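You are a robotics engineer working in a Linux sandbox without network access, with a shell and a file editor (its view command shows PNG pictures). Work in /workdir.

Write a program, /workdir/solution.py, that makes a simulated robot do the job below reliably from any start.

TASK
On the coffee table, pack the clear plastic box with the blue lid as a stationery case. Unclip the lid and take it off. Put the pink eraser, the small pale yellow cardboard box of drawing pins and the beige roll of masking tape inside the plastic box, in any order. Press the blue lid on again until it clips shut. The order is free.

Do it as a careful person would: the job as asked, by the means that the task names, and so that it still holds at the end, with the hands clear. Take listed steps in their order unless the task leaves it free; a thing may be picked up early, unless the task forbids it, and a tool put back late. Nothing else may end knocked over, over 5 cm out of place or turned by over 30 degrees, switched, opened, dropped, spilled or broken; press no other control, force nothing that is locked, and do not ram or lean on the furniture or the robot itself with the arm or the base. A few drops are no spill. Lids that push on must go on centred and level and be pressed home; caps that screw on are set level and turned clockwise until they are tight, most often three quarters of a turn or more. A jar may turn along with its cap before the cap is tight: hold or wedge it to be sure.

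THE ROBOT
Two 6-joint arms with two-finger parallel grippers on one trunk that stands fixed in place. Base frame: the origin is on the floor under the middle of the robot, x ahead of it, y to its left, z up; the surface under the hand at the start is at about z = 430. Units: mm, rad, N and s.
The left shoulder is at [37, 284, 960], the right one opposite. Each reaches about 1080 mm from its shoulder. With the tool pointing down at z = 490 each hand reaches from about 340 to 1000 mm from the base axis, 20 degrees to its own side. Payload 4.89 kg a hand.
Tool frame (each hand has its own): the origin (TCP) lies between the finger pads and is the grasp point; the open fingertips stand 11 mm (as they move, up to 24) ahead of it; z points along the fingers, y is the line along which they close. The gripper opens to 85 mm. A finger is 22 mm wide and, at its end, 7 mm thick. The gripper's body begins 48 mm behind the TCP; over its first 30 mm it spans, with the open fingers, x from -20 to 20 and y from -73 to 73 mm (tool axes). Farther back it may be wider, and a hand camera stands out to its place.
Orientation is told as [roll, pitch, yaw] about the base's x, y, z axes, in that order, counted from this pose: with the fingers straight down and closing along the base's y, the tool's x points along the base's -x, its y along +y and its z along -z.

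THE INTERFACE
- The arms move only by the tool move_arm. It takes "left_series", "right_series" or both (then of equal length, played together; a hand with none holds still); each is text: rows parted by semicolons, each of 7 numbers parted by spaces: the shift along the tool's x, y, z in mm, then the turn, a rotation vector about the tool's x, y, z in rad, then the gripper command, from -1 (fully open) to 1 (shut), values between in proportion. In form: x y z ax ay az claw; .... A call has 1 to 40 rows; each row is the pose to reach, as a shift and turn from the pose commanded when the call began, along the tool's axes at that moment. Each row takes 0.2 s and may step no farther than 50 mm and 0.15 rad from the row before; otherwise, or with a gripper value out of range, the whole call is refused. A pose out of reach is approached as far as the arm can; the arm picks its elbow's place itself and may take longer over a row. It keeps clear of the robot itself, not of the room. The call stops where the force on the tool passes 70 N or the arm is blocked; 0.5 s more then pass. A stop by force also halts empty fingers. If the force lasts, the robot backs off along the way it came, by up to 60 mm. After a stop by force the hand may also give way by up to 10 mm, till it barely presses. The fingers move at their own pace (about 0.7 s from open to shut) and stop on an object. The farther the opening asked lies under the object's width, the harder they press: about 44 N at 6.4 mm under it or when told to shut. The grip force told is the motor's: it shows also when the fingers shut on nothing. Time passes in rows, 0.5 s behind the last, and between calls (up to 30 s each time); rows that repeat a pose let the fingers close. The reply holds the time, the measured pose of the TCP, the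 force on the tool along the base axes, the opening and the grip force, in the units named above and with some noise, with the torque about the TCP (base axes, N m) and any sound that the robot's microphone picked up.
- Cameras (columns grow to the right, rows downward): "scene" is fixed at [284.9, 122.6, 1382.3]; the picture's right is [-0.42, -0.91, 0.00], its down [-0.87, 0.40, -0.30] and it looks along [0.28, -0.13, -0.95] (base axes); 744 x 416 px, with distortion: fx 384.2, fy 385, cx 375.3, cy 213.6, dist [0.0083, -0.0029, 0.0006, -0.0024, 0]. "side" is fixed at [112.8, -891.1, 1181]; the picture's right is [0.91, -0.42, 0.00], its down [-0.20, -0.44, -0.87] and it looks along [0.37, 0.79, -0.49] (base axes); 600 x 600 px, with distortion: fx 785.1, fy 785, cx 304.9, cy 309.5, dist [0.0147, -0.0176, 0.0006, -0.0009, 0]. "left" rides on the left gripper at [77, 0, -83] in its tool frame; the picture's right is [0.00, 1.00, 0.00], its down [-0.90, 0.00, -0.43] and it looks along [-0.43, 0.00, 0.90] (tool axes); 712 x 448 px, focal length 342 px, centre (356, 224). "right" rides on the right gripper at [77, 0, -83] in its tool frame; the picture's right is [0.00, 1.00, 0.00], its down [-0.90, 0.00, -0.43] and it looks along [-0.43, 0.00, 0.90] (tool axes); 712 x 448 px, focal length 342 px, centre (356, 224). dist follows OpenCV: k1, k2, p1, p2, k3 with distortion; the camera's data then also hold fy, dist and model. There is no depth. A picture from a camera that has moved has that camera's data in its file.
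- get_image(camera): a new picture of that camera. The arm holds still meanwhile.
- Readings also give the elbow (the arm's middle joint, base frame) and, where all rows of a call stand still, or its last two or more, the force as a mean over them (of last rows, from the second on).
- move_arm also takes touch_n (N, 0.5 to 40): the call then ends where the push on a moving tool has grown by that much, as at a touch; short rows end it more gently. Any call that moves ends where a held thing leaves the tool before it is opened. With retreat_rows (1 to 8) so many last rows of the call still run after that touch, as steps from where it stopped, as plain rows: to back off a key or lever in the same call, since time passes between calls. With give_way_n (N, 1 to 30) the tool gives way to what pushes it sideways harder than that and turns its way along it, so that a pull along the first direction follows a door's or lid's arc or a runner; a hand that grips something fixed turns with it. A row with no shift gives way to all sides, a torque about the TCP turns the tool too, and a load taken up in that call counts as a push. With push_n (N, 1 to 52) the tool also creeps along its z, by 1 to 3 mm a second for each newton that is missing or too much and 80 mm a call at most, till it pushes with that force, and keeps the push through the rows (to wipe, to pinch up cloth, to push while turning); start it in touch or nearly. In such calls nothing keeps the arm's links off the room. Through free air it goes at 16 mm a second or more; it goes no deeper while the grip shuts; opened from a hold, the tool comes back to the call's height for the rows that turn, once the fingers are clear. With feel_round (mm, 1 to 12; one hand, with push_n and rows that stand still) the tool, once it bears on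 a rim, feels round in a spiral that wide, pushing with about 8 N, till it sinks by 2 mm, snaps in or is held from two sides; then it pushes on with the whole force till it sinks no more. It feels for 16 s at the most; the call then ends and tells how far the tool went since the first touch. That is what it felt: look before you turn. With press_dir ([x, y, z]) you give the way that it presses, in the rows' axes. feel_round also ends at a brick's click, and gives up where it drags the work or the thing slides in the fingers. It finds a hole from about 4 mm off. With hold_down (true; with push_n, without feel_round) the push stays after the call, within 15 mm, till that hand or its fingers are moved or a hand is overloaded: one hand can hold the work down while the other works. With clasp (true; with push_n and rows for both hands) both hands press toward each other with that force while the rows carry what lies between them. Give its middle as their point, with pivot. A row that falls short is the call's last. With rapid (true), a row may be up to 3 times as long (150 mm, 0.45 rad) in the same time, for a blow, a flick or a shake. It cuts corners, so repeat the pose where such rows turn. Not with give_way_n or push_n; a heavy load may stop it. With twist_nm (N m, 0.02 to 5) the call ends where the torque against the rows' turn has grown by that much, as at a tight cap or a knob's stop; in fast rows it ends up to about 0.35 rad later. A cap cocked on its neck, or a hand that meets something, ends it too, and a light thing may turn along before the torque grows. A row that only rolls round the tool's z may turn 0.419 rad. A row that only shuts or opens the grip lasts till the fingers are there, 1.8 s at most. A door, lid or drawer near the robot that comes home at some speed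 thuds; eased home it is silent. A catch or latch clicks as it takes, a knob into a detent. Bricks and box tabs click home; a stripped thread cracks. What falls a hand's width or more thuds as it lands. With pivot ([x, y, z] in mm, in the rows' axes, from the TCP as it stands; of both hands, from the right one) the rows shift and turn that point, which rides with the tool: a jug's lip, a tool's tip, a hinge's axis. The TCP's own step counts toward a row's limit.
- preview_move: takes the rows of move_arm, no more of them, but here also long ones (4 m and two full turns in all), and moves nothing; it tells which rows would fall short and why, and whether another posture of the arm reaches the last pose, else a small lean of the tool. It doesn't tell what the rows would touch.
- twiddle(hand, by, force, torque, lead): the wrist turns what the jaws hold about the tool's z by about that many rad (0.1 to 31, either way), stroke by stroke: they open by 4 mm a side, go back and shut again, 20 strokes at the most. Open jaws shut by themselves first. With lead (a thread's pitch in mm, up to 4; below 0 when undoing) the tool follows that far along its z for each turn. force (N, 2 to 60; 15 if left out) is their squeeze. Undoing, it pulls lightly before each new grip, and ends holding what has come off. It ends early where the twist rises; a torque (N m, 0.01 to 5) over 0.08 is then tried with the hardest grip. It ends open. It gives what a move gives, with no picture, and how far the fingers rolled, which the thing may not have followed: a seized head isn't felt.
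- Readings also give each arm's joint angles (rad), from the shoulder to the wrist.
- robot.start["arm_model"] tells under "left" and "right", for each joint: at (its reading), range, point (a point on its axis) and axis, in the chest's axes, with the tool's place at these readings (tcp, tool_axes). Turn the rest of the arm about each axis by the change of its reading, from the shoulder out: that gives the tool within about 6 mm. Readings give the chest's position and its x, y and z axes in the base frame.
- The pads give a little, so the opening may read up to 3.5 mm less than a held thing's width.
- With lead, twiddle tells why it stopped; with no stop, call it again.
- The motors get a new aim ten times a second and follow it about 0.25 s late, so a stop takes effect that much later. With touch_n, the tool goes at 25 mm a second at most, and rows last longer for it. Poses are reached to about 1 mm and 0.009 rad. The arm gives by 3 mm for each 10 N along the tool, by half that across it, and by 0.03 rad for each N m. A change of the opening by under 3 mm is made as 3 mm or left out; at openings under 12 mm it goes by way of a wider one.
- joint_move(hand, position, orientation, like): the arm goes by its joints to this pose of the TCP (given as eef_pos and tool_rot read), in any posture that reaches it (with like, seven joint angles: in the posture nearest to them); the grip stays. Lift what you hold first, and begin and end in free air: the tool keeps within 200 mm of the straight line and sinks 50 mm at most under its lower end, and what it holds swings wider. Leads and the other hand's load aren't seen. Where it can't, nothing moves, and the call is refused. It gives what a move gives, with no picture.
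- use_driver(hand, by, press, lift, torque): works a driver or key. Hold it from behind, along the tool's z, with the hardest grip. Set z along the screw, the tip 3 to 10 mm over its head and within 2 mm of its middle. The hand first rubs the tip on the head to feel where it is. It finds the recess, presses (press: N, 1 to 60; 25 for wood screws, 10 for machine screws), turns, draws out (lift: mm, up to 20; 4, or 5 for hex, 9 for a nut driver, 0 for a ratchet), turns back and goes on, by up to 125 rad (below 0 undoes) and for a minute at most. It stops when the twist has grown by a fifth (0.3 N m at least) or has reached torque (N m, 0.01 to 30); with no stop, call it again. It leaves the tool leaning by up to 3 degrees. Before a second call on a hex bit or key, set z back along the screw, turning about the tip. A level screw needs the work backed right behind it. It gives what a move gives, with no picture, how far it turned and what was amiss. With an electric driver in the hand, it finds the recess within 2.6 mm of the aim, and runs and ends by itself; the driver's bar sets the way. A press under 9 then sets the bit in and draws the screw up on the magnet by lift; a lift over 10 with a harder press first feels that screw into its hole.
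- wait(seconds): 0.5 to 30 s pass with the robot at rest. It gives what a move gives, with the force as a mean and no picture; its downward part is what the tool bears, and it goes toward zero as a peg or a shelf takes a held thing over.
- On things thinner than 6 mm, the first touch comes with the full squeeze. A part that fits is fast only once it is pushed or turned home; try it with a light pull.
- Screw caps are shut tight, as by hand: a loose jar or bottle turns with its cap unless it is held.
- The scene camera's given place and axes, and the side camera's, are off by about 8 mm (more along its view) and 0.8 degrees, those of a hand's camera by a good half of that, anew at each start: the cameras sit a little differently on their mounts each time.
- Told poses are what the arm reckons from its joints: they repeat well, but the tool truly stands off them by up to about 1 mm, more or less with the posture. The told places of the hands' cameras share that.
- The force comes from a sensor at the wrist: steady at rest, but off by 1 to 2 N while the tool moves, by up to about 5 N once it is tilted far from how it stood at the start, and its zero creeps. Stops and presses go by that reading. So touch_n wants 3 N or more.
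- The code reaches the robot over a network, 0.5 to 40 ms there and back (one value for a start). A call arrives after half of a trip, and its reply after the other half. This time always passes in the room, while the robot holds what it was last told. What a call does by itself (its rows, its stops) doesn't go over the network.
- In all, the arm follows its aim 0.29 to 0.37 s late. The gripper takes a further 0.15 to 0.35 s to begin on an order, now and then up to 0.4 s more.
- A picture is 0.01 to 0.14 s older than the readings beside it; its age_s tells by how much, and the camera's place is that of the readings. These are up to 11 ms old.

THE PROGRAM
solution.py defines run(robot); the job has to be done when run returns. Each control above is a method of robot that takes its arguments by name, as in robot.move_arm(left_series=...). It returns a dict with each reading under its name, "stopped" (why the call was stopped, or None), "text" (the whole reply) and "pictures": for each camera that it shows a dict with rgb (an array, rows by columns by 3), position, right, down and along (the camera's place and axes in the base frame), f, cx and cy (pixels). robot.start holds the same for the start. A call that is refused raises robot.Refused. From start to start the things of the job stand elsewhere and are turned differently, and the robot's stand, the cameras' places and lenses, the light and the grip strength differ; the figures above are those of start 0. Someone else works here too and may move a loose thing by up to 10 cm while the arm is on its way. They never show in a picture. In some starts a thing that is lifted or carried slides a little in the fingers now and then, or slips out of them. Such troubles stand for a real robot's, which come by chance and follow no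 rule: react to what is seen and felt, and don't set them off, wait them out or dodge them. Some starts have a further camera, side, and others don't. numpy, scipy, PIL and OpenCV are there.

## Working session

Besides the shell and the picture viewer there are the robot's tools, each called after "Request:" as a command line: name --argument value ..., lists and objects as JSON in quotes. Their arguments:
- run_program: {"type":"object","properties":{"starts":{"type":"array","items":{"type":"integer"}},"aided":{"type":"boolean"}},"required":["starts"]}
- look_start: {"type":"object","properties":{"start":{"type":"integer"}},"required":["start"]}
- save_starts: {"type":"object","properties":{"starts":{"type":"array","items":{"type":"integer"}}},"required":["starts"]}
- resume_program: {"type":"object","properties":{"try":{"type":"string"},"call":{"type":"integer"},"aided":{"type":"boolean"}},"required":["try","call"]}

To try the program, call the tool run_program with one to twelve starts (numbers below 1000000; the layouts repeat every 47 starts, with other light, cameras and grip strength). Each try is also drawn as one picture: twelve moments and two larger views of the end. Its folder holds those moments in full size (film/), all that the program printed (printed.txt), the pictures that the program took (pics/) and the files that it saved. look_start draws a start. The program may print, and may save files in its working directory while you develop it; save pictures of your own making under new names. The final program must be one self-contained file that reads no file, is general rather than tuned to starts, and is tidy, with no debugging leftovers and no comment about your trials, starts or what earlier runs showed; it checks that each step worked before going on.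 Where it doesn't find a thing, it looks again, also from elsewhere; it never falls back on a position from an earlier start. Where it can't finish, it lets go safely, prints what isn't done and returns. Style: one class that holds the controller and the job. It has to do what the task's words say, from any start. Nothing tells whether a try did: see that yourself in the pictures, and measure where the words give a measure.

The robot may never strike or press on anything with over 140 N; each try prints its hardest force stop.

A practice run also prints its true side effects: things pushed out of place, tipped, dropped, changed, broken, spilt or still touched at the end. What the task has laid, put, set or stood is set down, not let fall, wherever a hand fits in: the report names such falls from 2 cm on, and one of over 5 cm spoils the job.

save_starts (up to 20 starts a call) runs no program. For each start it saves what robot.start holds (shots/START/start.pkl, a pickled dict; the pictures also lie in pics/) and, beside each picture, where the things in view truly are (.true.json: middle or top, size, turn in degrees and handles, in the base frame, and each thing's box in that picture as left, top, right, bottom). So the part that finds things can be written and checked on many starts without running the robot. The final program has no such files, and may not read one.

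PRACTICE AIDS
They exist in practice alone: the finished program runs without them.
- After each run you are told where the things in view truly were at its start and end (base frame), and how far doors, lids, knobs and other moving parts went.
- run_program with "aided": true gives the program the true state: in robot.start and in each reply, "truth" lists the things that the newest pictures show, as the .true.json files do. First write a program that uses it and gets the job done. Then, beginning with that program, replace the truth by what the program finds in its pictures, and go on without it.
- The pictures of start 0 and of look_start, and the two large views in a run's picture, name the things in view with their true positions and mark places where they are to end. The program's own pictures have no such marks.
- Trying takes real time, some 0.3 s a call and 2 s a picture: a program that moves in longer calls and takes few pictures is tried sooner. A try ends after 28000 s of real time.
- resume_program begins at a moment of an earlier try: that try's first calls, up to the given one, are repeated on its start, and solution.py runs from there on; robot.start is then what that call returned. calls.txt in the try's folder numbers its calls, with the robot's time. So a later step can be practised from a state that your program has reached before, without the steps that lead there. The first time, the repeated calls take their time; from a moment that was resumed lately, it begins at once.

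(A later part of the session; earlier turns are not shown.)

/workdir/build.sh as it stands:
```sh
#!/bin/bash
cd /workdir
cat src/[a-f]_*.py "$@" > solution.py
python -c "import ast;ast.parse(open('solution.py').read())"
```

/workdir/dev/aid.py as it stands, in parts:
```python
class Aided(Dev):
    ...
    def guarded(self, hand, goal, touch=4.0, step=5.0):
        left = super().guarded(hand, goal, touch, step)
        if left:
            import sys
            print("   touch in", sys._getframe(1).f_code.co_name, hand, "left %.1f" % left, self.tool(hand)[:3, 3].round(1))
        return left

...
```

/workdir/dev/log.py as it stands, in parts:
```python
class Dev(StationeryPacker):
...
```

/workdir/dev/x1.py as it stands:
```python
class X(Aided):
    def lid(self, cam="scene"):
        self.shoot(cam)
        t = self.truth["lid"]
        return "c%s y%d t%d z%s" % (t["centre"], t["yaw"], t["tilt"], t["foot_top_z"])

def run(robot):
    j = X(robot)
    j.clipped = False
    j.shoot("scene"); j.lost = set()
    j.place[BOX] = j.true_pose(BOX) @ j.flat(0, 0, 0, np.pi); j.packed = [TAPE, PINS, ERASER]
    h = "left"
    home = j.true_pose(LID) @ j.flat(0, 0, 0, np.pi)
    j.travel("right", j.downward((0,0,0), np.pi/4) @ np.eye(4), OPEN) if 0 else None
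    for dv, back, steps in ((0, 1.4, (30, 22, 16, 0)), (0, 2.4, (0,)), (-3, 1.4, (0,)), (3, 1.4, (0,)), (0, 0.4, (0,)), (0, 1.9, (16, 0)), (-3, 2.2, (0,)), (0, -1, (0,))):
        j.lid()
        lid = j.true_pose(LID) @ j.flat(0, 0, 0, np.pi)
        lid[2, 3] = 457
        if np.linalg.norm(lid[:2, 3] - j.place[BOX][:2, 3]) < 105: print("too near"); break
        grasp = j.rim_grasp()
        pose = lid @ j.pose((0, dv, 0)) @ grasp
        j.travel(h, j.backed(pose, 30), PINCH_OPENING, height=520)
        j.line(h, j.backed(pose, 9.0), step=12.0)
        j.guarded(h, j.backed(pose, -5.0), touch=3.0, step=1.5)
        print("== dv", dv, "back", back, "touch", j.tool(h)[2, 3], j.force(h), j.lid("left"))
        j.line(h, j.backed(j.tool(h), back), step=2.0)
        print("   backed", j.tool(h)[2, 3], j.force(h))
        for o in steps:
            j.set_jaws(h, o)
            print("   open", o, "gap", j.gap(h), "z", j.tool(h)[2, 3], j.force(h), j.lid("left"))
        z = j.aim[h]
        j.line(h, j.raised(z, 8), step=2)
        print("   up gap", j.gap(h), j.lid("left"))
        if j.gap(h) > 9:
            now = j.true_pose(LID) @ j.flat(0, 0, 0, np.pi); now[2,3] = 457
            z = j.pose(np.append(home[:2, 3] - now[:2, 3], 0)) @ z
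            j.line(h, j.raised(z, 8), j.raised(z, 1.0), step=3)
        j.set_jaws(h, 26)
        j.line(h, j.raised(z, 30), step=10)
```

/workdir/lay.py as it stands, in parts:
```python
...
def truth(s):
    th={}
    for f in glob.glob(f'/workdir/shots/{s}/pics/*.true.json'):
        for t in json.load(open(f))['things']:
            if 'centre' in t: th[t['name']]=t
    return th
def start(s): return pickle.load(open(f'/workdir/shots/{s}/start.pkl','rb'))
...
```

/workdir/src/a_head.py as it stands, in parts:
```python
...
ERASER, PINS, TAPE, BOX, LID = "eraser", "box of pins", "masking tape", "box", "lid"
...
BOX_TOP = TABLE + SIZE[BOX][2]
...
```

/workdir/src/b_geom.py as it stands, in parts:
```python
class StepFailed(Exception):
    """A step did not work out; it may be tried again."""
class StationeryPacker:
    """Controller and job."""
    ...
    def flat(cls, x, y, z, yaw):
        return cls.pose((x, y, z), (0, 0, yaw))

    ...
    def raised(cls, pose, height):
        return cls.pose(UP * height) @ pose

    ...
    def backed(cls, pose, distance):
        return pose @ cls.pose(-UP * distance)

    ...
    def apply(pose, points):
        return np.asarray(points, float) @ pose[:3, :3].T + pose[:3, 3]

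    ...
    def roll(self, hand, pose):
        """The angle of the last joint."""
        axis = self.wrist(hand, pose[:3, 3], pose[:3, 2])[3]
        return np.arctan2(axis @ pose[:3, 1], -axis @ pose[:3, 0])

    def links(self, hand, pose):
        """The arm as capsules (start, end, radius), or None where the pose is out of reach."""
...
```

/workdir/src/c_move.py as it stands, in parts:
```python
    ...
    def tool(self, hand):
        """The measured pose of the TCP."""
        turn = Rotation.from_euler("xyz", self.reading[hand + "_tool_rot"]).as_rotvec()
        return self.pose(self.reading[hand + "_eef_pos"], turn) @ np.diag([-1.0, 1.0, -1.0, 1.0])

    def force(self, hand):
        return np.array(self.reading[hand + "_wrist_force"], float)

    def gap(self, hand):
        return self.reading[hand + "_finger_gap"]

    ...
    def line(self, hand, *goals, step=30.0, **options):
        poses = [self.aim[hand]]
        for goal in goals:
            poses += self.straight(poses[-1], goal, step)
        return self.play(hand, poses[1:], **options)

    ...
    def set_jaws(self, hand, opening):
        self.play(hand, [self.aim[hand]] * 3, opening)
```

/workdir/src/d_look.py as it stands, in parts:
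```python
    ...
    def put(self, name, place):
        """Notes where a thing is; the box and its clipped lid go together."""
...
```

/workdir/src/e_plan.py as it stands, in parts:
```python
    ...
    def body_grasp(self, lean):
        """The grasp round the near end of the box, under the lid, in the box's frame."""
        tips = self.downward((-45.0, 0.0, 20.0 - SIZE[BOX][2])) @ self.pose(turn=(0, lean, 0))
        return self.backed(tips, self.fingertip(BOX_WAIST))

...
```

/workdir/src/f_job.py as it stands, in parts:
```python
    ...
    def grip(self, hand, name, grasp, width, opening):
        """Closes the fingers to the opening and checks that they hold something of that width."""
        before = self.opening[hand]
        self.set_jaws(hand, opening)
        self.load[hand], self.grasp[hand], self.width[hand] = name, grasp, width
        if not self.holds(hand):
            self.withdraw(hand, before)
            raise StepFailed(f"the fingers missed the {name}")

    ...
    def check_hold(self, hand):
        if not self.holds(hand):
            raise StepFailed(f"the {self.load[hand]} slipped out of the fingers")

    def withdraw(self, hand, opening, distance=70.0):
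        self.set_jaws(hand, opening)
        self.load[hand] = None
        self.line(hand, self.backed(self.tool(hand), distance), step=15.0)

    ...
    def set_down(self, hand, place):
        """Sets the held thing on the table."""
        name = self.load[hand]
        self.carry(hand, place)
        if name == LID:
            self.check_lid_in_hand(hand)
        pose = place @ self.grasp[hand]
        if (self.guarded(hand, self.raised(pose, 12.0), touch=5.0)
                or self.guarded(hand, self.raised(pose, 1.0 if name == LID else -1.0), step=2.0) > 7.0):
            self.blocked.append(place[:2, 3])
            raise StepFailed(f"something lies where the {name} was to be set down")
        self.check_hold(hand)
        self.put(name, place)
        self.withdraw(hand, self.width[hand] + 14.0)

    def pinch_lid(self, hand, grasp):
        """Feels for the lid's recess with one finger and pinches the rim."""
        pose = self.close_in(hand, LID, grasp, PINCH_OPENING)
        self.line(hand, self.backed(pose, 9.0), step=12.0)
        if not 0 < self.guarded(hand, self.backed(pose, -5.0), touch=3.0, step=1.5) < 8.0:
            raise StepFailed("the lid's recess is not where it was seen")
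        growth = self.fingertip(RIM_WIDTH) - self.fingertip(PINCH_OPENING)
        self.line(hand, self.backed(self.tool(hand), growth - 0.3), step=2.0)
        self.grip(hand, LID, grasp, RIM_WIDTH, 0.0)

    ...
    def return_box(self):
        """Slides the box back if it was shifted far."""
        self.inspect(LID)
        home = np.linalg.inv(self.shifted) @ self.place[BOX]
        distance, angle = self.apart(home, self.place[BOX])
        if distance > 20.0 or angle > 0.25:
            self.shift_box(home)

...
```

Request:
resume_program --try "runs/018_start7" --call 126 --aided true

```text
start 7: the program ran to its end; ended at 325 s after 109 calls; force stops 0; side effects: none; picture: runs/019_start7/film.png
truly, at the start (base frame, mm): food box middle [706.0, -71.0, 460.0], turned -135.0 degrees; pink eraser middle [858.0, -116.0, 435.0], turned 97.0 degrees; drawing pin box middle [482.0, 1.0, 440.0], turned 109.0 degrees; masking tape roll middle [750.0, 148.0, 439.0], turned 53.0 degrees; lid middle [706.0, -71.0, 489.0], turned -135.0 degrees; tied bunch of tulips middle [1002.0, -327.0, 678.0], turned -135.0 degrees; frosted candle glass middle [928.0, -373.0, 472.0], turned -135.0 degrees; glass jar with ribbon middle [1002.0, -327.0, 521.0], turned -160.0 degrees; hearth-side table leaf middle [699.0, -319.0, 298.0], turned to -0.0 degrees (shut 0.0, open 90.0)
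truly, at the end (base frame, mm): food box middle [701.0, -76.0, 460.0], turned -135.0 degrees; pink eraser middle [735.0, -42.0, 439.0], turned 135.0 degrees; food box top [701.0, -76.0, 434.0], turned -135.0 degrees; drawing pin box middle [711.0, -66.0, 444.0], turned 135.0 degrees; masking tape roll middle [670.0, -107.0, 443.0], turned 22.0 degrees; lid middle [639.0, 54.0, 448.0], turned -131.0 degrees; hearth-side leaf support middle [805.0, -214.0, 395.0], slid to 0.0 (shut 0.0, open 150.0)
truly, parts that move: hearth-side table leaf turns from 0 (shut) to 90 (open) degrees: -0 at the start, -0 to -0 on the way, -0 at the end; sofa-side table leaf turns from 0 (shut) to 90 (open) degrees: -0 at the start, -0 to -0 on the way, -0 at the end; hearth-side leaf support slides from 0 (shut) to 150 (open) mm: 0 at the start, 0 to 0 on the way, 0 at the end
0.   0.4] c[635.0, 58.0, 453.0] y-135 t12 z[435.0, 472.0]
   up gap 0.0 c[636.0, 59.0, 448.0] y-133 t0 z[440.0, 457.0]
   touch in run left left 3.6 [605.6  88.5 475.5]
== dv 0 back 2.4 touch 475.5 [-0.4  0.   1. ] c[636.0, 59.0, 448.0] y-133 t0 z[440.0, 457.0]
   backed 478.0 [-0.1 -0.1 -0.1]
   open 0 gap 12.0 z 477.9 [-0.3 -0.1  0.4] c[636.0, 59.0, 448.0] y-133 t0 z[440.0, 457.0]
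   up gap 12.0 c[636.0, 59.0, 457.0] y-133 t0 z[448.0, 465.0]
   touch in run left left 3.9 [607.9  83.3 475.9]
== dv -3 back 1.4 touch 475.9 [ 0.3 -0.1  0.8] c[637.0, 55.0, 448.0] y-133 t0 z[440.0, 457.0]
   backed 476.8 [ 0.1 -0.2  0.1]
   open 0 gap 0.0 z 477.0 [0.3 0.2 0.5] c[634.0, 59.0, 454.0] y-133 t15 z[434.0, 475.0]
   up gap 0.0 c[638.0, 56.0, 448.0] y-133 t0 z[440.0, 457.0]
   touch in run left left 3.9 [604.1  86.9 475.8]
== dv 3 back 1.4 touch 475.8 [-0.2 -0.1  0.2] c[638.0, 56.0, 448.0] y-133 t0 z[440.0, 457.0]
   backed 477.0 [0.1 0.  0. ]
   open 0 gap 0.0 z 477.2 [-0.1  0.1  0.6] c[633.0, 60.0, 454.0] y-133 t14 z[434.0, 474.0]
   up gap 0.0 c[635.0, 60.0, 448.0] y-131 t0 z[440.0, 457.0]
   touch in run left left 4.0 [603.5  88.2 475.9]
== dv 0 back 0.4 touch 475.9 [ 0.  -0.5  0.5] c[635.0, 59.0, 448.0] y-131 t0 z[440.0, 457.0]
   backed 476.0 [-0.1 -0.3  0.4]
   open 0 gap 12.0 z 477.7 [-0.4  0.8  3.6] c[635.0, 60.0, 449.0] y-131 t0 z[440.0, 457.0]
   up gap 12.0 c[635.0, 60.0, 455.0] y-131 t0 z[446.0, 463.0]
   touch in run left left 3.8 [603.9  84.1 475.7]
== dv 0 back 1.9 touch 475.7 [ 0.3 -0.6  1. ] c[637.0, 56.0, 448.0] y-131 t0 z[440.0, 457.0]
   backed 477.8 [ 0.  -0.2 -0.4]
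   open 16 gap 16.0 z 477.8 [-0.2 -0.4 -0.1] c[637.0, 56.0, 448.0] y-131 t0 z[440.0, 457.0]
   open 0 gap 12.0 z 477.8 [ 0.2 -0.4 -0.4] c[636.0, 56.0, 449.0] y-131 t0 z[440.0, 457.0]
   up gap 12.0 c[636.0, 56.0, 456.0] y-131 t0 z[447.0, 465.0]
   touch in run left left 3.8 [607.2  82.  475.8]
== dv -3 back 2.2 touch 475.8 [0.4 0.  0.5] c[637.0, 56.0, 448.0] y-131 t0 z[440.0, 457.0]
   backed 477.9 [ 0.   0.  -0.3]
   open 0 gap 12.0 z 478.0 [0.1 0.  0.4] c[639.0, 55.0, 448.0] y-131 t0 z[440.0, 457.0]
   up gap 12.0 c[639.0, 55.0, 456.0] y-131 t0 z[448.0, 465.0]
   touch in run left left 4.0 [604.3  84.1 476. ]
== dv 0 back -1 touch 476.0 [ 0.  -0.6  1.1] c[638.0, 56.0, 448.0] y-131 t0 z[440.0, 457.0]
   backed 475.9 [-0.5  0.   3. ]
   open 0 gap 0.0 z 474.6 [-0.2 -0.5 -0.2] c[634.0, 59.0, 456.0] y-131 t21 z[431.0, 482.0]
   up gap 0.0 c[639.0, 54.0, 448.0] y-131 t0 z[440.0, 457.0]
```

```bash
cd /workdir && head -9 runs/019_start7/printed.txt
```

```text
   touch in run left left 3.8 [606.3  85.7 475.7]
== dv 0 back 1.4 touch 475.7 [ 0.4 -0.1  0.5] c[637.0, 56.0, 448.0] y-135 t0 z[440.0, 457.0]
   backed 476.7 [-0.7 -0.3 -0.3]
   open 30 gap 30.0 z 476.7 [-0.2 -0.6 -0.4] c[637.0, 56.0, 448.0] y-135 t0 z[440.0, 457.0]
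   open 22 gap 22.1 z 477.1 [ 0.1 -0.6  0.9] c[634.0, 58.0, 452.0] y-135 t9 z[436.0, 469.0]
   open 16 gap 16.0 z 477.5 [-0.6 -0.3  0. ] c[635.0, 58.0, 452.0] y-135 t8 z[436.0, 467.0]
   open 0 gap 0.0 z 477.7 [-0.3  0.   0.4] c[635.0, 58.0, 453.0] y-135 t12 z[435.0, 472.0]
   up gap 0.0 c[636.0, 59.0, 448.0] y-133 t0 z[440.0, 457.0]
   touch in run left left 3.6 [605.6  88.5 475.5]
```

```bash
cd /workdir && python - <<'E'
s=open('dev/x1.py').read()
a=s.index('    for dv, back, steps in'); b=s.index('\n',a)
s=s[:a]+'''    for dv, back, stage in ((0, 2.6, 0), (0, 3.0, 0), (0, 3.4, 0), (0, 3.8, 0), (0, 4.3, 0), (0, 1.4, 19), (0, 0.8, 19), (1.5, 1.4, 19), (-1.5, 1.2, 19), (0, 0.2, 19), (2, 3.0, 0), (-2, 3.0, 0), (0, 3.4, 19)):'''+s[b:]
s=s.replace('''        j.line(h, j.backed(j.tool(h), back), step=2.0)
''','''        touch = j.tool(h)
        if stage:
            j.line(h, j.backed(touch, 3.5), step=2.0); j.set_jaws(h, stage)
        j.line(h, j.backed(touch, back), step=2.0)
        steps = (0,)
''').replace('''        print("   up gap"''','''        j.line(h, j.raised(z, 40), j.raised(z, 8), step=30)
        print("   up gap"''').replace('print("   backed", j.tool(h)[2, 3], j.force(h))','print("   stage", stage, "backed %.1f" % (j.tool(h)[2, 3]-touch[2,3]), end="")').replace('j.force(h), j.lid("left"))\n        touch','"")\n        touch')
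s=s.replace('def run(robot):','X.guarded = Dev.guarded\ndef run(robot):')
open('dev/x1.py','w').write(s)
E
./build.sh dev/log.py dev/aid.py dev/x1.py
```

```text
(no output)
```

Request:
resume_program --try "runs/018_start7" --call 126 --aided true

```text
start 7: the program ran to its end; ended at 423 s after 176 calls; force stops 0; side effects: none; picture: runs/020_start7/film.png
truly, at the start (base frame, mm): food box middle [706.0, -71.0, 460.0], turned -135.0 degrees; pink eraser middle [858.0, -116.0, 435.0], turned 97.0 degrees; drawing pin box middle [482.0, 1.0, 440.0], turned 109.0 degrees; masking tape roll middle [750.0, 148.0, 439.0], turned 53.0 degrees; lid middle [706.0, -71.0, 489.0], turned -135.0 degrees; tied bunch of tulips middle [1002.0, -327.0, 678.0], turned -135.0 degrees; frosted candle glass middle [928.0, -373.0, 472.0], turned -135.0 degrees; glass jar with ribbon middle [1002.0, -327.0, 521.0], turned -160.0 degrees; hearth-side table leaf middle [699.0, -319.0, 298.0], turned to -0.0 degrees (shut 0.0, open 90.0)
truly, at the end (base frame, mm): food box middle [701.0, -76.0, 460.0], turned -135.0 degrees; pink eraser middle [735.0, -42.0, 439.0], turned 135.0 degrees; food box top [701.0, -76.0, 434.0], turned -135.0 degrees; drawing pin box middle [711.0, -66.0, 444.0], turned 135.0 degrees; masking tape roll middle [670.0, -107.0, 443.0], turned 22.0 degrees; lid middle [638.0, 55.0, 448.0], turned -141.0 degrees; hearth-side leaf support middle [805.0, -214.0, 395.0], slid to 0.0 (shut 0.0, open 150.0)
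truly, parts that move: hearth-side table leaf turns from 0 (shut) to 90 (open) degrees: -0 at the start, -0 to -0 on the way, -0 at the end; hearth-side leaf support slides from 0 (shut) to 150 (open) mm: 0 at the start, 0 to 0 on the way, 0 at the end
open 0 gap 12.0 z 479.2 [-0.3 -0.3  0.8] c[638.0, 56.0, 448.0] y-135 t0 z[440.0, 457.0]
   up gap 12.0 c[637.0, 56.0, 456.0] y-135 t1 z[447.0, 465.0]
== dv 0 back 3.4 touch 475.5 
   stage 0 backed 3.7   open 0 gap 0.0 z 479.5 [0.6 0.3 0. ] c[641.0, 50.0, 450.0] y-140 t4 z[438.0, 462.0]
   up gap 0.0 c[642.0, 49.0, 448.0] y-140 t0 z[440.0, 457.0]
== dv 0 back 3.8 touch 476.1 
   stage 0 backed 3.6   open 0 gap 0.0 z 479.8 [0.  0.2 0.2] c[642.0, 49.0, 450.0] y-140 t4 z[438.0, 462.0]
   up gap 0.0 c[642.0, 47.0, 448.0] y-140 t0 z[440.0, 457.0]
== dv 0 back 4.3 touch 475.9 
   stage 0 backed 3.9   open 0 gap 0.0 z 479.9 [ 0.5 -0.6 -1. ] c[643.0, 48.0, 450.0] y-140 t4 z[438.0, 462.0]
   up gap 0.0 c[644.0, 47.0, 448.0] y-140 t0 z[440.0, 457.0]
== dv 0 back 1.4 touch 475.7 
   stage 19 backed 1.7   open 0 gap 12.0 z 477.6 [ 0.  -0.7  0.6] c[644.0, 47.0, 448.0] y-140 t0 z[440.0, 457.0]
   up gap 12.0 c[644.0, 47.0, 456.0] y-140 t0 z[447.0, 464.0]
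== dv 0 back 0.8 touch 475.8 
   stage 19 backed 1.5   open 0 gap 0.0 z 476.6 [ 0.3 -0.7  0.6] c[634.0, 58.0, 455.0] y-140 t16 z[433.0, 476.0]
   up gap 0.0 c[635.0, 58.0, 448.0] y-140 t0 z[440.0, 457.0]
== dv 1.5 back 1.4 touch 475.7 
   stage 19 backed 1.7   open 0 gap 12.0 z 477.6 [ 0.  -0.5  0.1] c[634.0, 59.0, 448.0] y-140 t0 z[440.0, 457.0]
   up gap 12.0 c[634.0, 59.0, 456.0] y-140 t0 z[447.0, 464.0]
== dv -1.5 back 1.2 touch 475.9 
   stage 19 backed 1.5   open 0 gap 12.0 z 477.6 [0.4 0.3 0. ] c[638.0, 56.0, 448.0] y-140 t0 z[440.0, 457.0]
   t353.9 stopped in row 4 (left hand): the held thing left the tool; the commanded pose is now the measured one
   up gap 0.0 c[646.0, 49.0, 449.0] y-141 t0 z[440.0, 457.0]
== dv 0 back 0.2 touch 475.8 
   stage 19 backed 1.5   open 0 gap 12.0 z 477.3 [-0.4  0.1  3.4] c[646.0, 49.0, 450.0] y-141 t3 z[439.0, 460.0]
   up gap 12.0 c[646.0, 49.0, 456.0] y-141 t3 z[445.0, 466.0]
== dv 2 back 3.0 touch 475.6 
   stage 0 backed 3.4   open 0 gap 12.0 z 479.0 [ 0.  -0.6 -0.4] c[636.0, 57.0, 449.0] y-141 t0 z[440.0, 457.0]
   up gap 12.0 c[636.0, 57.0, 456.0] y-141 t0 z[448.0, 465.0]
== dv -2 back 3.0 touch 475.7 
   stage 0 backed 3.2   open 0 gap 12.0 z 478.9 [ 0.4 -0.1 -0.5] c[639.0, 54.0, 448.0] y-141 t0 z[440.0, 457.0]
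   up gap 12.0 c[639.0, 53.0, 456.0] y-141 t0 z[447.0, 465.0]
== dv 0 back 3.4 touch 475.9 
   stage 19 backed 3.4   open 0 gap 0.0 z 479.5 [ 0.2 -0.6 -0.1] c[637.0, 56.0, 451.0] y-141 t6 z[438.0, 464.0]
   up gap 0.0 c[638.0, 55.0, 448.0] y-141 t0 z[440.0, 457.0]
```

```bash
cd /workdir && head -12 runs/020_start7/printed.txt
```

```text
== dv 0 back 2.6 touch 475.8 
   stage 0 backed 2.2   open 0 gap 12.0 z 477.9 [ 0.2 -0.5 -0.6] c[637.0, 56.0, 448.0] y-135 t0 z[440.0, 457.0]
   up gap 12.0 c[637.0, 56.0, 457.0] y-135 t0 z[448.0, 465.0]
== dv 0 back 3.0 touch 475.6 
   stage 0 backed 3.3   open 0 gap 12.0 z 479.2 [-0.3 -0.3  0.8] c[638.0, 56.0, 448.0] y-135 t0 z[440.0, 457.0]
   up gap 12.0 c[637.0, 56.0, 456.0] y-135 t1 z[447.0, 465.0]
== dv 0 back 3.4 touch 475.5 
   stage 0 backed 3.7   open 0 gap 0.0 z 479.5 [0.6 0.3 0. ] c[641.0, 50.0, 450.0] y-140 t4 z[438.0, 462.0]
   up gap 0.0 c[642.0, 49.0, 448.0] y-140 t0 z[440.0, 457.0]
== dv 0 back 3.8 touch 476.1 
   stage 0 backed 3.6   open 0 gap 0.0 z 479.8 [0.  0.2 0.2] c[642.0, 49.0, 450.0] y-140 t4 z[438.0, 462.0]
   up gap 0.0 c[642.0, 47.0, 448.0] y-140 t0 z[440.0, 457.0]
```

```bash
cd /workdir && cat > ed.py <<'E'
def sub(p,a,b,cnt=1):
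    s=open(p).read(); assert a in s,(p,a); open(p,'w').write(s.replace(a,b))
def between(p,a,b,new):
    s=open(p).read(); i=s.index(a); j=s.index(b,i) if b else len(s); open(p,'w').write(s[:i]+new+s[j:])
H,G,M,L,P,J=('src/'+n+'.py' for n in 'a_head b_geom c_move d_look e_plan f_job'.split())
E
python - <<'E'
from ed import *
sub(J,'''        self.line(hand, self.backed(self.tool(hand), growth - 0.3), step=2.0)
''','''        self.line(hand, self.backed(self.tool(hand), growth + (-0.2 if self.clipped else 0.9)), step=2.0)
''')
sub(J,'''        """Feels for the lid's recess with one finger and pinches the rim."""''','''        """Feels for the lid's recess with one finger and pinches the rim.

        The fingertips come forward as they close; they must not rub on a loose lid, which would tip.
        """''')
sub(J,"            self.withdraw(hand, before)\n","            self.withdraw(hand, before if self.gap(hand) > 5.0 else opening)\n")
between(J,'        if (self.guarded(hand, self.raised(pose, 12.0), touch=5.0)','        self.put(name, place)','''        early = (self.guarded(hand, self.raised(pose, 12.0), touch=5.0)
                 or self.guarded(hand, self.raised(pose, 1.0 if name == LID else -1.0), step=2.0) > 7.0)
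        self.check_hold(hand)
        if early:
            self.blocked.append(place[:2, 3])
            raise StepFailed(f"something lies where the {name} was to be set down")
''')
sub(J,"if distance > 20.0 or angle > 0.25:","if distance > 30.0 or angle > 0.3:")
E
./build.sh dev/log.py dev/aid.py
```

```text
(no output)
```

Request:
run_program --starts '[36,9,8,29,46,1,34,5]' --aided true

```text
start 36: the program crashed; ended at 4 s after 3 calls; force stops 0; side effects: none; picture: runs/021_start36/film.png
truly, at the start (base frame, mm): food box middle [915.0, -120.0, 460.0], turned -135.0 degrees; pink eraser middle [890.0, -329.0, 435.0], turned 167.0 degrees; drawing pin box middle [830.0, -54.0, 440.0], turned -167.0 degrees; masking tape roll middle [733.0, 114.0, 439.0], turned -148.0 degrees
truly, at the end (base frame, mm): food box middle [915.0, -120.0, 460.0], turned -135.0 degrees; pink eraser middle [890.0, -329.0, 435.0], turned 167.0 degrees; drawing pin box middle [830.0, -54.0, 440.0], turned -167.0 degrees; masking tape roll middle [733.0, 114.0, 439.0], turned -148.0 degrees
Traceback (most recent call last):
  File "solution.py", line 1025, in run
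    job.run()
    ~~~~~~~^^
  File "solution.py", line 908, in run
    self.persist(*steps[0][1:])
    ~~~~~~~~~~~~^^^^^^^^^^^^^^^
  File "solution.py", line 726, in persist
    return step(*arguments)
  File "solution.py", line 457, in survey
    views += self.calibration_views(hand)
             ~~~~~~~~~~~~~~~~~~~~~~^^^^^^
  File "solution.py", line 436, in calibration_views
    poses = self.viewpoints(hand, self.place[LID][:3, 3], 215.0)
                                  ~~~~~~~~~~^^^^^
KeyError: 'lid'

start 9: the program crashed; ended at 4 s after 3 calls; force stops 0; side effects: none; picture: runs/021_start9/film.png
truly, at the start (base frame, mm): food box middle [904.0, 33.0, 460.0], turned -135.0 degrees; pink eraser middle [772.0, -187.0, 435.0], turned -65.0 degrees; drawing pin box middle [774.0, 35.0, 440.0], turned -135.0 degrees; masking tape roll middle [729.0, 153.0, 439.0], turned -103.0 degrees
truly, at the end (base frame, mm): food box middle [904.0, 33.0, 460.0], turned -135.0 degrees; pink eraser middle [772.0, -187.0, 435.0], turned -65.0 degrees; drawing pin box middle [774.0, 35.0, 440.0], turned -135.0 degrees; masking tape roll middle [729.0, 153.0, 439.0], turned -103.0 degrees
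Traceback (most recent call last):
  File "solution.py", line 1025, in run
    job.run()
    ~~~~~~~^^
  File "solution.py", line 908, in run
    self.persist(*steps[0][1:])
    ~~~~~~~~~~~~^^^^^^^^^^^^^^^
  File "solution.py", line 726, in persist
    return step(*arguments)
  File "solution.py", line 457, in survey
    views += self.calibration_views(hand)
             ~~~~~~~~~~~~~~~~~~~~~~^^^^^^
  File "solution.py", line 436, in calibration_views
    poses = self.viewpoints(hand, self.place[LID][:3, 3], 215.0)
                                  ~~~~~~~~~~^^^^^
KeyError: 'lid'

start 8: the program ran to its end; ended at 307 s after 176 calls; force stops 0; side effects: none; picture: runs/021_start8/film.png
truly, at the start (base frame, mm): food box middle [863.0, -68.0, 460.0], turned -135.0 degrees; pink eraser middle [858.0, -368.0, 435.0], turned 93.0 degrees; drawing pin box middle [723.0, -227.0, 440.0], turned -39.0 degrees; masking tape roll middle [636.0, 260.0, 439.0], turned 148.0 degrees; lid middle [863.0, -68.0, 489.0], turned -135.0 degrees
truly, at the end (base frame, mm): food box middle [834.0, -77.0, 460.0], turned -136.0 degrees; pink eraser middle [869.0, -43.0, 439.0], turned 134.0 degrees; food box top [834.0, -77.0, 434.0], turned -136.0 degrees; drawing pin box middle [845.0, -67.0, 444.0], turned -46.0 degrees; masking tape roll middle [803.0, -107.0, 443.0], turned 55.0 degrees
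truly, parts that move: hearth-side table leaf turns from 0 (shut) to 90 (open) degrees: -0 at the start, -0 to -0 on the way, -0 at the end; sofa-side table leaf turns from 0 (shut) to 90 (open) degrees: -0 at the start, -0 to -0 on the way, -0 at the end
t92 grip right box gap 78.1 42.7
t110 grip right box gap 78.1 43.1
   touch in pinch_lid left left 3.1 [790.6 -54.7 516. ]
t126 grip left lid gap 11.8 43.2
   t128.7 heard: pop
   lid in hand: expected [724.2  46.5 534.4] true [724.0, 46.0, 526.0] [516.0, 536.0] 1
t170 grip right masking tape gap 52.2 16.9
t195 after masking tape box [835. -70.] y43 | lid (1 161) y-179 t0 z440-457 | mask (-43 -0) y10 t0 z434-452 | eras (-190 -230) y49 t0 z430-441 | box  (-190 -35) y-83 t0 z430-450
t206 grip right eraser gap 19.2 8.9
   touch in put_in right left 0.8 [862.7 -43.2 462.7]
t221 after eraser box [835. -70.] y43 | lid (1 161) y-179 t0 z440-457 | mask (-43 -0) y10 t0 z434-452 | eras (49 0) y90 t0 z434-445 | box  (-190 -35) y-83 t0 z430-450
t230 grip right box of pins gap 39.6 7.5
   touch in put_in right left 4.1 [845.5 -60.1 467.5]
t243 after box of pins box [833. -71.] y43 | lid (3 160) y-179 t0 z440-457 | mask (-44 -1) y10 t0 z434-452 | eras (48 -1) y90 t0 z434-445 | box  (14 -1) y-90 t0 z434-454
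   touch in pinch_lid right left 3.4 [693.5  76.8 475.3]
t256 grip right lid gap 11.8 42.8
   lid in hand: expected [ 901.3 -138.9  528.9] true [901.0, -139.0, 519.0] [511.0, 528.0] 0
t280 laid box [833. -77.] y43 | lid (0 -0) y-180 t0 z482-499 | mask (-43 -0) y11 t0 z434-452 | eras (49 0) y90 t0 z434-445 | box  (14 0) y-90 t0 z434-454
   touch in press_lid right left 5.6 [833.3 -77.  519.4]
   t296.2 heard: snap
t306 end box [834. -77.] y43 | lid (0 0) y-180 t0 z481-498 | mask (-43 -0) y11 t0 z434-452 | eras (49 0) y90 t0 z434-445 | box  (15 -0) y-90 t0 z434-454

start 29: the program ran to its end; ended at 323 s after 206 calls; force stops 0; side effects: none; picture: runs/021_start29/film.png
truly, at the start (base frame, mm): food box middle [620.0, 175.0, 460.0], turned -135.0 degrees; pink eraser middle [648.0, 83.0, 435.0], turned 142.0 degrees; drawing pin box middle [521.0, 70.0, 440.0], turned 148.0 degrees; masking tape roll middle [539.0, 268.0, 439.0], turned -138.0 degrees; tied bunch of tulips middle [916.0, -81.0, 678.0], turned -135.0 degrees; frosted candle glass middle [841.0, -127.0, 472.0], turned -135.0 degrees; glass jar with ribbon middle [916.0, -81.0, 521.0], turned -160.0 degrees; lid middle [620.0, 175.0, 489.0], turned -135.0 degrees; round silver tray middle [951.0, -88.0, 441.0], turned -135.0 degrees
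truly, at the end (base frame, mm): food box middle [620.0, 163.0, 460.0], turned -134.0 degrees; pink eraser middle [654.0, 198.0, 439.0], turned 135.0 degrees; drawing pin box middle [630.0, 174.0, 444.0], turned 136.0 degrees; masking tape roll middle [588.0, 133.0, 443.0], turned -142.0 degrees; lid middle [620.0, 163.0, 489.0], turned -134.0 degrees
truly, parts that move: hearth-side table leaf turns from 0 (shut) to 90 (open) degrees: -0 at the start, -0 to -0 on the way, -0 at the end; sofa-side table leaf turns from 0 (shut) to 90 (open) degrees: -0 at the start, -0 to -0 on the way, -0 at the end
   touch in pinch_lid left left 3.5 [589.6 204.9 516.5]
t81 grip left lid gap 12.1 38.6
   t106.6 stopped in row 12 (right hand): the arm was blocked (forearm on something outside); the commanded pose is now the measured one
   touch in hold_box right left 25.4 [559.8 155.9 474.8]
Trying again: the fingers met something on their way round the box.
   t119.5 stopped in row 12 (right hand): the arm was blocked (forearm on something outside); the commanded pose is now the measured one
   touch in hold_box right left 24.1 [560.9 156.8 474.4]
Trying again: the fingers met something on their way round the box.
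t134 grip right box gap 78.4 38.8
   touch in pinch_lid left left 3.9 [586.1 215.6 516.6]
t147 grip left lid gap 12.1 39.1
   t150.1 heard: pop
   lid in hand: expected [795.1 115.5 533.8] true [794.0, 115.0, 525.0] [516.0, 533.0] 0
t184 grip left masking tape gap 51.9 18.9
   touch in put_in left left 0.5 [613.3 182.2 457.8]
t206 after masking tape box [623. 186.] y25 | lid (123 -139) y-180 t0 z440-457 | mask (-44 1) y172 t0 z434-452 | eras (-23 -104) y116 t0 z430-441 | box  (-143 -60) y122 t0 z430-450
t214 grip left eraser gap 19.1 7.4
   touch in put_in left left 1.4 [657.3 203.1 463.2]
t226 after eraser box [623. 186.] y25 | lid (123 -139) y-180 t0 z440-457 | mask (-44 1) y172 t0 z434-452 | eras (49 -0) y90 t0 z434-445 | box  (-143 -60) y122 t0 z430-450
Trying again: the box of pins has moved.
Trying again: the box of pins has moved.
t240 grip left box of pins gap 39.8 7.7
   touch in put_in left left 4.1 [636.6 192.6 467.5]
t253 after box of pins box [622. 185.] y25 | lid (124 -138) y-180 t0 z440-457 | mask (-43 2) y173 t0 z434-452 | eras (49 0) y90 t0 z434-445 | box  (15 1) y90 t0 z434-454
   touch in pinch_lid left left 3.5 [775.2 153.4 475.5]
t265 grip left lid gap 12.1 39.0
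   lid in hand: expected [664.6 101.1 530.1] true [664.0, 101.0, 521.0] [512.0, 529.0] 0
t287 laid box [620. 180.] y25 | lid (-0 -0) y-180 t0 z482-499 | mask (-44 1) y172 t0 z434-452 | eras (49 -0) y90 t0 z434-445 | box  (15 1) y90 t0 z434-454
   touch in press_lid left left 5.3 [619.6 179.8 519.1]
   t298.7 heard: snap
   touch in pinch_lid left left 3.6 [602.3 218.6 516.6]
t312 grip left lid gap 12.1 38.8
t323 end box [621. 180.] y25 | lid (0 -0) y-180 t0 z481-498 | mask (-45 2) y172 t0 z434-452 | eras (48 -1) y90 t0 z434-445 | box  (14 -0) y90 t0 z434-454

start 46: the program ran to its end; ended at 313 s after 193 calls; force stops 0; side effects: none; picture: runs/021_start46/film.png
truly, at the start (base frame, mm): food box middle [609.0, 185.0, 460.0], turned -135.0 degrees; pink eraser middle [762.0, -196.0, 435.0], turned 77.0 degrees; drawing pin box middle [416.0, 80.0, 440.0], turned -12.0 degrees; masking tape roll middle [683.0, 375.0, 439.0], turned -97.0 degrees; tied bunch of tulips middle [905.0, -71.0, 678.0], turned -135.0 degrees; lid middle [609.0, 185.0, 489.0], turned -135.0 degrees; frosted candle glass middle [831.0, -117.0, 472.0], turned -135.0 degrees; glass jar with ribbon middle [905.0, -71.0, 521.0], turned -160.0 degrees; hearth-side leaf support middle [734.0, -143.0, 395.0], slid to 0.0 (shut 0.0, open 150.0); round silver tray middle [940.0, -78.0, 441.0], turned -135.0 degrees
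truly, at the end (base frame, mm): food box middle [613.0, 175.0, 460.0], turned -124.0 degrees; pink eraser middle [642.0, 217.0, 439.0], turned 146.0 degrees; drawing pin box middle [622.0, 187.0, 444.0], turned -35.0 degrees; masking tape roll middle [589.0, 139.0, 443.0], turned -147.0 degrees; lid middle [613.0, 175.0, 489.0], turned -124.0 degrees
truly, parts that move: hearth-side leaf support slides from 0 (shut) to 150 (open) mm: 0 at the start, 0 to 0 on the way, 0 at the end; hearth-side table leaf turns from 0 (shut) to 90 (open) degrees: -0 at the start, -0 to -0 on the way, -0 at the end; sofa-side table leaf turns from 0 (shut) to 90 (open) degrees: -0 at the start, -0 to -0 on the way, -0 at the end
   touch in pinch_lid left left 3.3 [578.8 215.2 516.3]
t79 grip left lid gap 12.2 34.6
t105 grip right box gap 78.1 34.5
   touch in pinch_lid left left 3.2 [565.6 189.2 516.2]
t118 grip left lid gap 12.2 35.1
   t120.7 heard: pop
   t126.9 stopped in row 8 (left hand): the held thing left the tool; the commanded pose is now the measured one
Trying again: the left arm was stopped on its way.
   touch in pinch_lid left left 3.3 [492.8 261.3 475.2]
t152 grip left lid gap 12.2 35.0
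   lid in hand: expected [484.6 276.2 534.4] true [485.0, 276.0, 525.0] [516.0, 534.0] 0
t177 grip left masking tape gap 51.5 20.4
   touch in put_in left left 1.5 [607.9 173.3 458.5]
t200 after masking tape box [613. 183.] y54 | lid (4 159) y-180 t0 z440-457 | mask (-44 -0) y156 t0 z434-452 | eras (-225 -339) y22 t0 z430-441 | box  (-197 102) y-67 t0 z430-450
t212 grip right eraser gap 19.5 7.1
t227 after eraser box [613. 183.] y54 | lid (4 159) y-180 t0 z440-457 | mask (-44 -0) y156 t0 z434-452 | eras (49 0) y90 t0 z434-445 | box  (-197 102) y-67 t0 z430-450
t242 grip left box of pins gap 39.7 6.6
   touch in put_in left left 3.5 [621.  194.6 466.9]
t255 after box of pins box [612. 181.] y56 | lid (9 159) y179 t0 z440-457 | mask (-44 1) y156 t0 z434-452 | eras (51 -1) y89 t0 z434-445 | box  (15 -1) y-91 t0 z434-454
   touch in pinch_lid left left 3.2 [449.4 301.9 475.1]
t268 grip left lid gap 12.2 35.1
   lid in hand: expected [691.5 128.4 530.6] true [691.0, 128.0, 522.0] [513.0, 531.0] 0
t292 laid box [613. 175.] y56 | lid (0 -0) y-180 t0 z482-499 | mask (-44 1) y157 t0 z434-452 | eras (50 0) y90 t0 z434-445 | box  (14 0) y-91 t0 z434-454
   touch in press_lid left left 5.3 [613.9 175.1 519. ]
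   t304.0 heard: snap
t313 end box [613. 175.] y56 | lid (0 -0) y-180 t0 z481-498 | mask (-43 -0) y157 t0 z434-452 | eras (51 -1) y90 t0 z434-445 | box  (15 -1) y-91 t0 z434-454

start 1: the program ran to its end; ended at 160 s after 86 calls; force stops 0; side effects: none; picture: runs/021_start1/film.png
truly, at the start (base frame, mm): food box middle [662.0, -40.0, 460.0], turned -180.0 degrees; pink eraser middle [578.0, 50.0, 435.0], turned -42.0 degrees; drawing pin box middle [459.0, -113.0, 440.0], turned -7.0 degrees; masking tape roll middle [809.0, 115.0, 439.0], turned 156.0 degrees; tied bunch of tulips middle [690.0, -430.0, 678.0], turned 180.0 degrees; lid middle [662.0, -40.0, 489.0], turned -180.0 degrees; glass jar with ribbon middle [690.0, -430.0, 521.0], turned 155.0 degrees; frosted candle glass middle [605.0, -410.0, 472.0], turned -180.0 degrees
truly, at the end (base frame, mm): food box middle [652.0, -41.0, 460.0], turned -179.0 degrees; pink eraser middle [578.0, 50.0, 435.0], turned -42.0 degrees; drawing pin box middle [459.0, -113.0, 440.0], turned -7.0 degrees; masking tape roll middle [809.0, 115.0, 439.0], turned 156.0 degrees; tied bunch of tulips middle [690.0, -430.0, 678.0], turned 180.0 degrees; frosted candle glass middle [605.0, -410.0, 472.0], turned -180.0 degrees; glass jar with ribbon middle [690.0, -430.0, 521.0], turned 155.0 degrees; round silver tray middle [710.0, -460.0, 441.0], turned 180.0 degrees
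truly, parts that move: hearth-side table leaf turns from 0 (shut) to 90 (open) degrees: -0 at the start, -0 to -0 on the way, -0 at the end
   t84.7 stopped in row 12 (right hand): the arm was blocked; the commanded pose is now the measured one
   touch in hold_box right left 24.8 [589.8 -40.1 475.7]
Trying again: the fingers met something on their way round the box.
   t97.8 stopped in row 12 (right hand): the arm was blocked (forearm on something outside); the commanded pose is now the measured one
   touch in hold_box right left 24.1 [590.3 -41.8 476. ]
Trying again: the fingers met something on their way round the box.
   t110.9 stopped in row 12 (right hand): the arm was blocked (forearm on something outside); the commanded pose is now the measured one
   touch in hold_box right left 24.5 [587.  -41.5 476.2]
Trying again: the fingers met something on their way round the box.
   t124.3 stopped in row 12 (right hand): the arm was blocked (forearm on something outside); the commanded pose is now the measured one
   touch in hold_box right left 25.8 [583.3 -41.5 476.6]
Trying again: the fingers met something on their way round the box.
   t137.3 stopped in row 12 (right hand): the arm was blocked (forearm on something outside); the commanded pose is now the measured one
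   touch in hold_box right left 26.7 [580.6 -42.2 477.1]
Trying again: the fingers met something on their way round the box.
   t150.4 stopped in row 12 (right hand): the arm was blocked (forearm on something outside); the commanded pose is now the measured one
   touch in hold_box right left 25.5 [579.1 -42.1 476. ]
Trying again: the fingers met something on their way round the box.
Giving up: the fingers met something on their way round the box. Not done: take the lid off, pack the masking tape, pack the eraser, pack the box of pins, clip the lid on, put the box back.
t160 end box [652. -42.] y0 | lid (0 0) y-180 t0 z481-498 | mask (160 154) y155 t0 z430-448 | eras (-72 93) y-43 t0 z430-441 | box  (-194 -68) y-8 t0 z430-450

start 34: the program ran to its end; ended at 275 s after 167 calls; force stops 0; side effects: none; picture: runs/021_start34/film.png
truly, at the start (base frame, mm): food box middle [705.0, -38.0, 460.0], turned -90.0 degrees; pink eraser middle [730.0, -175.0, 435.0], turned 122.0 degrees; drawing pin box middle [539.0, 47.0, 440.0], turned -160.0 degrees; masking tape roll middle [587.0, 176.0, 439.0], turned -82.0 degrees; lid middle [705.0, -38.0, 489.0], turned -90.0 degrees
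truly, at the end (base frame, mm): food box middle [710.0, -48.0, 460.0], turned -90.0 degrees; pink eraser middle [710.0, 1.0, 439.0], turned -180.0 degrees; drawing pin box middle [709.0, -32.0, 444.0], turned -180.0 degrees; masking tape roll middle [711.0, -92.0, 443.0], turned -68.0 degrees
truly, parts that move: sofa-side table leaf turns from 0 (shut) to 90 (open) degrees: -0 at the start, -0 to -0 on the way, -0 at the end; hearth-side table leaf turns from 0 (shut) to 90 (open) degrees: -0 at the start, -0 to -0 on the way, -0 at the end
t83 grip right box gap 78.1 31.3
   touch in pinch_lid left left 3.4 [661.8 -63.  516.4]
t95 grip left lid gap 12.0 31.3
   t98.4 heard: pop
   lid in hand: expected [845.  -17.6 532.8] true [845.0, -17.0, 524.0] [515.0, 533.0] 0
Trying again: the masking tape has moved.
Trying again: the masking tape has moved.
t137 grip left masking tape gap 51.5 17.5
   touch in put_in left left 1.0 [705.1 -51.8 458.4]
t160 after masking tape box [705. -41.] y90 | lid (23 -140) y-180 t0 z440-457 | mask (-44 -1) y-159 t0 z434-452 | eras (-134 -25) y32 t0 z430-441 | box  (88 166) y110 t0 z430-450
t174 grip right eraser gap 19.6 6.5
t187 after eraser box [705. -43.] y90 | lid (25 -140) y-180 t0 z440-457 | mask (-44 -1) y-159 t0 z434-452 | eras (49 0) y90 t0 z434-445 | box  (90 166) y110 t0 z430-450
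t195 grip right box of pins gap 39.5 5.7
   touch in put_in right left 4.0 [704.3 -28.3 467.3]
t208 after box of pins box [706. -44.] y90 | lid (26 -139) y-180 t0 z440-457 | mask (-44 0) y-158 t0 z434-452 | eras (49 0) y90 t0 z434-445 | box  (15 1) y90 t0 z434-454
   touch in pinch_lid left left 3.5 [802.5 -17.9 475.5]
t226 grip left lid gap 12.0 31.8
   lid in hand: expected [799.9 -42.4 529.7] true [799.0, -42.0, 520.0] [512.0, 529.0] 0
t249 laid box [709. -48.] y90 | lid (0 0) y-180 t0 z482-499 | mask (-44 -1) y-158 t0 z434-452 | eras (49 0) y90 t0 z434-445 | box  (16 0) y90 t0 z434-454
   touch in press_lid left left 5.5 [709.  -47.8 519.3]
   t265.8 heard: snap
t275 end box [710. -48.] y90 | lid (0 0) y-180 t0 z481-498 | mask (-44 -1) y-158 t0 z434-452 | eras (49 0) y90 t0 z434-445 | box  (16 1) y90 t0 z434-454

start 5: the program ran to its end; ended at 295 s after 176 calls; force stops 0; side effects: none; picture: runs/021_start5/film.png
truly, at the start (base frame, mm): food box middle [821.0, -97.0, 460.0], turned -135.0 degrees; pink eraser middle [950.0, -240.0, 435.0], turned -165.0 degrees; drawing pin box middle [660.0, -178.0, 440.0], turned -171.0 degrees; masking tape roll middle [894.0, 154.0, 439.0], turned -100.0 degrees; lid middle [821.0, -97.0, 489.0], turned -135.0 degrees
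truly, at the end (base frame, mm): food box middle [819.0, -104.0, 460.0], turned -136.0 degrees; pink eraser middle [853.0, -68.0, 439.0], turned 135.0 degrees; drawing pin box middle [829.0, -93.0, 444.0], turned 134.0 degrees; masking tape roll middle [788.0, -135.0, 443.0], turned 171.0 degrees
truly, parts that move: sofa-side leaf support slides from 0 (shut) to 150 (open) mm: 0 at the start, 0 to 0 on the way, 0 at the end; hearth-side table leaf turns from 0 (shut) to 90 (open) degrees: -0 at the start, -0 to -0 on the way, -0 at the end; sofa-side table leaf turns from 0 (shut) to 90 (open) degrees: -0 at the start, -0 to -0 on the way, -0 at the end
t90 grip right box gap 78.0 37.2
   touch in pinch_lid left left 3.4 [773.6 -83.8 516.3]
t104 grip left lid gap 12.0 37.3
   t107.2 heard: pop
   lid in hand: expected [707.7  17.1 533.5] true [707.0, 17.0, 525.0] [516.0, 534.0] 0
t142 grip left masking tape gap 51.6 17.4
   touch in set_down left left 0.8 [807.4 116.2 454. ]
t168 grip right masking tape gap 51.6 17.9
t192 after masking tape box [818. -98.] y43 | lid (0 160) y-179 t0 z440-457 | mask (-43 -1) y127 t0 z434-452 | eras (-4 -194) y151 t0 z430-441 | box  (-169 52) y145 t0 z430-450
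t200 grip right eraser gap 19.2 8.9
   touch in put_in right left 1.6 [841.2 -68.3 464.9]
t214 after eraser box [818. -98.] y43 | lid (0 160) y-179 t0 z440-457 | mask (-43 -1) y127 t0 z434-452 | eras (49 2) y91 t0 z434-445 | box  (-169 52) y145 t0 z430-450
t224 grip right box of pins gap 39.6 10.1
   touch in put_in right left 3.7 [828.8 -87.6 467.1]
t236 after box of pins box [818. -99.] y43 | lid (1 161) y-179 t0 z440-457 | mask (-44 -1) y128 t0 z434-452 | eras (48 2) y91 t0 z434-445 | box  (15 1) y90 t0 z434-454
   touch in pinch_lid right left 3.2 [676.2  47.9 475.1]
t250 grip right lid gap 12.0 38.1
   lid in hand: expected [ 884.3 -167.4  529.6] true [884.0, -166.0, 521.0] [512.0, 530.0] 1
t272 laid box [ 818. -104.] y43 | lid (0 0) y-180 t0 z482-499 | mask (-44 -1) y127 t0 z434-452 | eras (49 2) y91 t0 z434-445 | box  (15 1) y90 t0 z434-454
   touch in press_lid right left 5.0 [ 818.9 -104.4  518.7]
   t284.8 heard: snap
t295 end box [ 819. -104.] y43 | lid (0 0) y-180 t0 z481-498 | mask (-44 -1) y127 t0 z434-452 | eras (49 2) y91 t0 z434-445 | box  (15 1) y90 t0 z434-454
```

```bash
cd /workdir && ls runs/021_start1/film runs/021_start29/film; cat > dev/t_hold.py <<'E'
import sys,pickle,numpy as np
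sys.path.insert(0,'/workdir')
exec(''.join(open(f'src/{n}.py').read() for n in 'a_head b_geom c_move d_look e_plan'.split()))
from lay import truth,start
class R: start=start(0)
j=StationeryPacker(R)
np.set_printoptions(precision=0,suppress=True,linewidth=200)
for s in (1,29,0,7,12,46,34,3,9,36):
    b=truth(s)['food box']; B=j.flat(*b['centre'][:2],BOX_TOP,np.radians(b['yaw']+180))
    if s==29: B=j.flat(623,186,BOX_TOP,np.radians(25))
    for lean in (61,56,50):
        P=B@j.body_grasp(np.radians(lean))
        Ls=j.links('right',P)
        print(s,lean,'roll %.2f'%j.roll('right',P),Ls and [j.apply(np.linalg.inv(B),l[1])+(0,0,BOX_TOP) for l in Ls[:3]])
E
python dev/t_hold.py
```

```text
runs/021_start1/film:
00_0s.png
01_11s.png
02_29s.png
03_46s.png
04_61s.png
05_73s.png
06_87s.png
07_100s.png
08_113s.png
09_134s.png
10_150s.png
11_160s.png

runs/021_start29/film:
00_0s.png
01_18s.png
02_44s.png
03_67s.png
04_83s.png
05_108s.png
06_128s.png
07_163s.png
08_193s.png
09_228s.png
10_282s.png
11_323s.png
1 61 roll -2.83 [array([-245., -136.,  490.]), array([-314.,  -30.,  490.]), array([-268.,    0.,  574.])]
1 56 roll -2.80 [array([-241., -141.,  515.]), array([-309.,  -34.,  515.]), array([-257.,    0.,  593.])]
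1 50 roll -2.76 [array([-234., -145.,  543.]), array([-300.,  -37.,  543.]), array([-241.,    0.,  614.])]
29 61 roll -2.98 [array([-275., -137.,  487.]), array([-316.,  -16.,  487.]), array([-268.,   -0.,  574.])]
29 56 roll -2.96 [array([-271., -139.,  511.]), array([-312.,  -18.,  511.]), array([-257.,   -0.,  593.])]
29 50 roll -2.94 [array([-264., -141.,  539.]), array([-303.,  -20.,  539.]), array([-241.,    0.,  614.])]
0 61 roll 2.75 [array([-395.,  -59.,  493.]), array([-313.,   38.,  493.]), array([-268.,    0.,  574.])]
0 56 roll 2.71 [array([-388.,  -57.,  517.]), array([-307.,   42.,  517.]), array([-257.,    0.,  593.])]
0 50 roll 2.68 [array([-376.,  -56.,  546.]), array([-298.,   45.,  546.]), array([-241.,   -0.,  614.])]
7 61 roll 2.73 [array([-397.,  -55.,  494.]), array([-313.,   40.,  494.]), array([-268.,    0.,  574.])]
7 56 roll 2.69 [array([-390.,  -52.,  518.]), array([-307.,   44.,  518.]), array([-257.,    0.,  593.])]
7 50 roll 2.65 [array([-378.,  -51.,  546.]), array([-297.,   47.,  546.]), array([-241.,    0.,  614.])]
12 61 roll 3.03 None
12 56 roll 3.01 None
12 50 roll 3.00 None
46 61 roll 3.06 None
46 56 roll 3.05 None
46 50 roll 3.03 None
34 61 roll 1.51 [array([-392.,  104.,  579.]), array([-265.,  100.,  579.]), array([-268.,    0.,  574.])]
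34 56 roll 1.55 [array([-382.,  102.,  595.]), array([-255.,  100.,  595.]), array([-257.,    0.,  593.])]
34 50 roll 1.59 [array([-369.,   99.,  613.]), array([-242.,  100.,  613.]), array([-241.,    0.,  614.])]
3 61 roll 2.71 [array([-400.,  -50.,  494.]), array([-312.,   42.,  494.]), array([-268.,   -0.,  574.])]
3 56 roll 2.66 [array([-392.,  -47.,  519.]), array([-306.,   46.,  519.]), array([-257.,   -0.,  593.])]
3 50 roll 2.62 [array([-381.,  -45.,  548.]), array([-296.,   50.,  548.]), array([-241.,   -0.,  614.])]
9 61 roll 2.83 None
9 56 roll 2.79 [array([-379.,  -71.,  515.]), array([-309.,   35.,  515.]), array([-257.,   -0.,  593.])]
9 50 roll 2.75 [array([-369.,  -69.,  543.]), array([-300.,   38.,  543.]), array([-241.,   -0.,  614.])]
36 61 roll 2.66 [array([-404.,  -40.,  496.]), array([-311.,   46.,  496.]), array([-268.,   -0.,  574.])]
36 56 roll 2.61 [array([-397.,  -37.,  521.]), array([-305.,   51.,  521.]), array([-257.,   -0.,  593.])]
36 50 roll 2.56 [array([-385.,  -35.,  550.]), array([-294.,   55.,  550.]), array([-241.,   -0.,  614.])]
```

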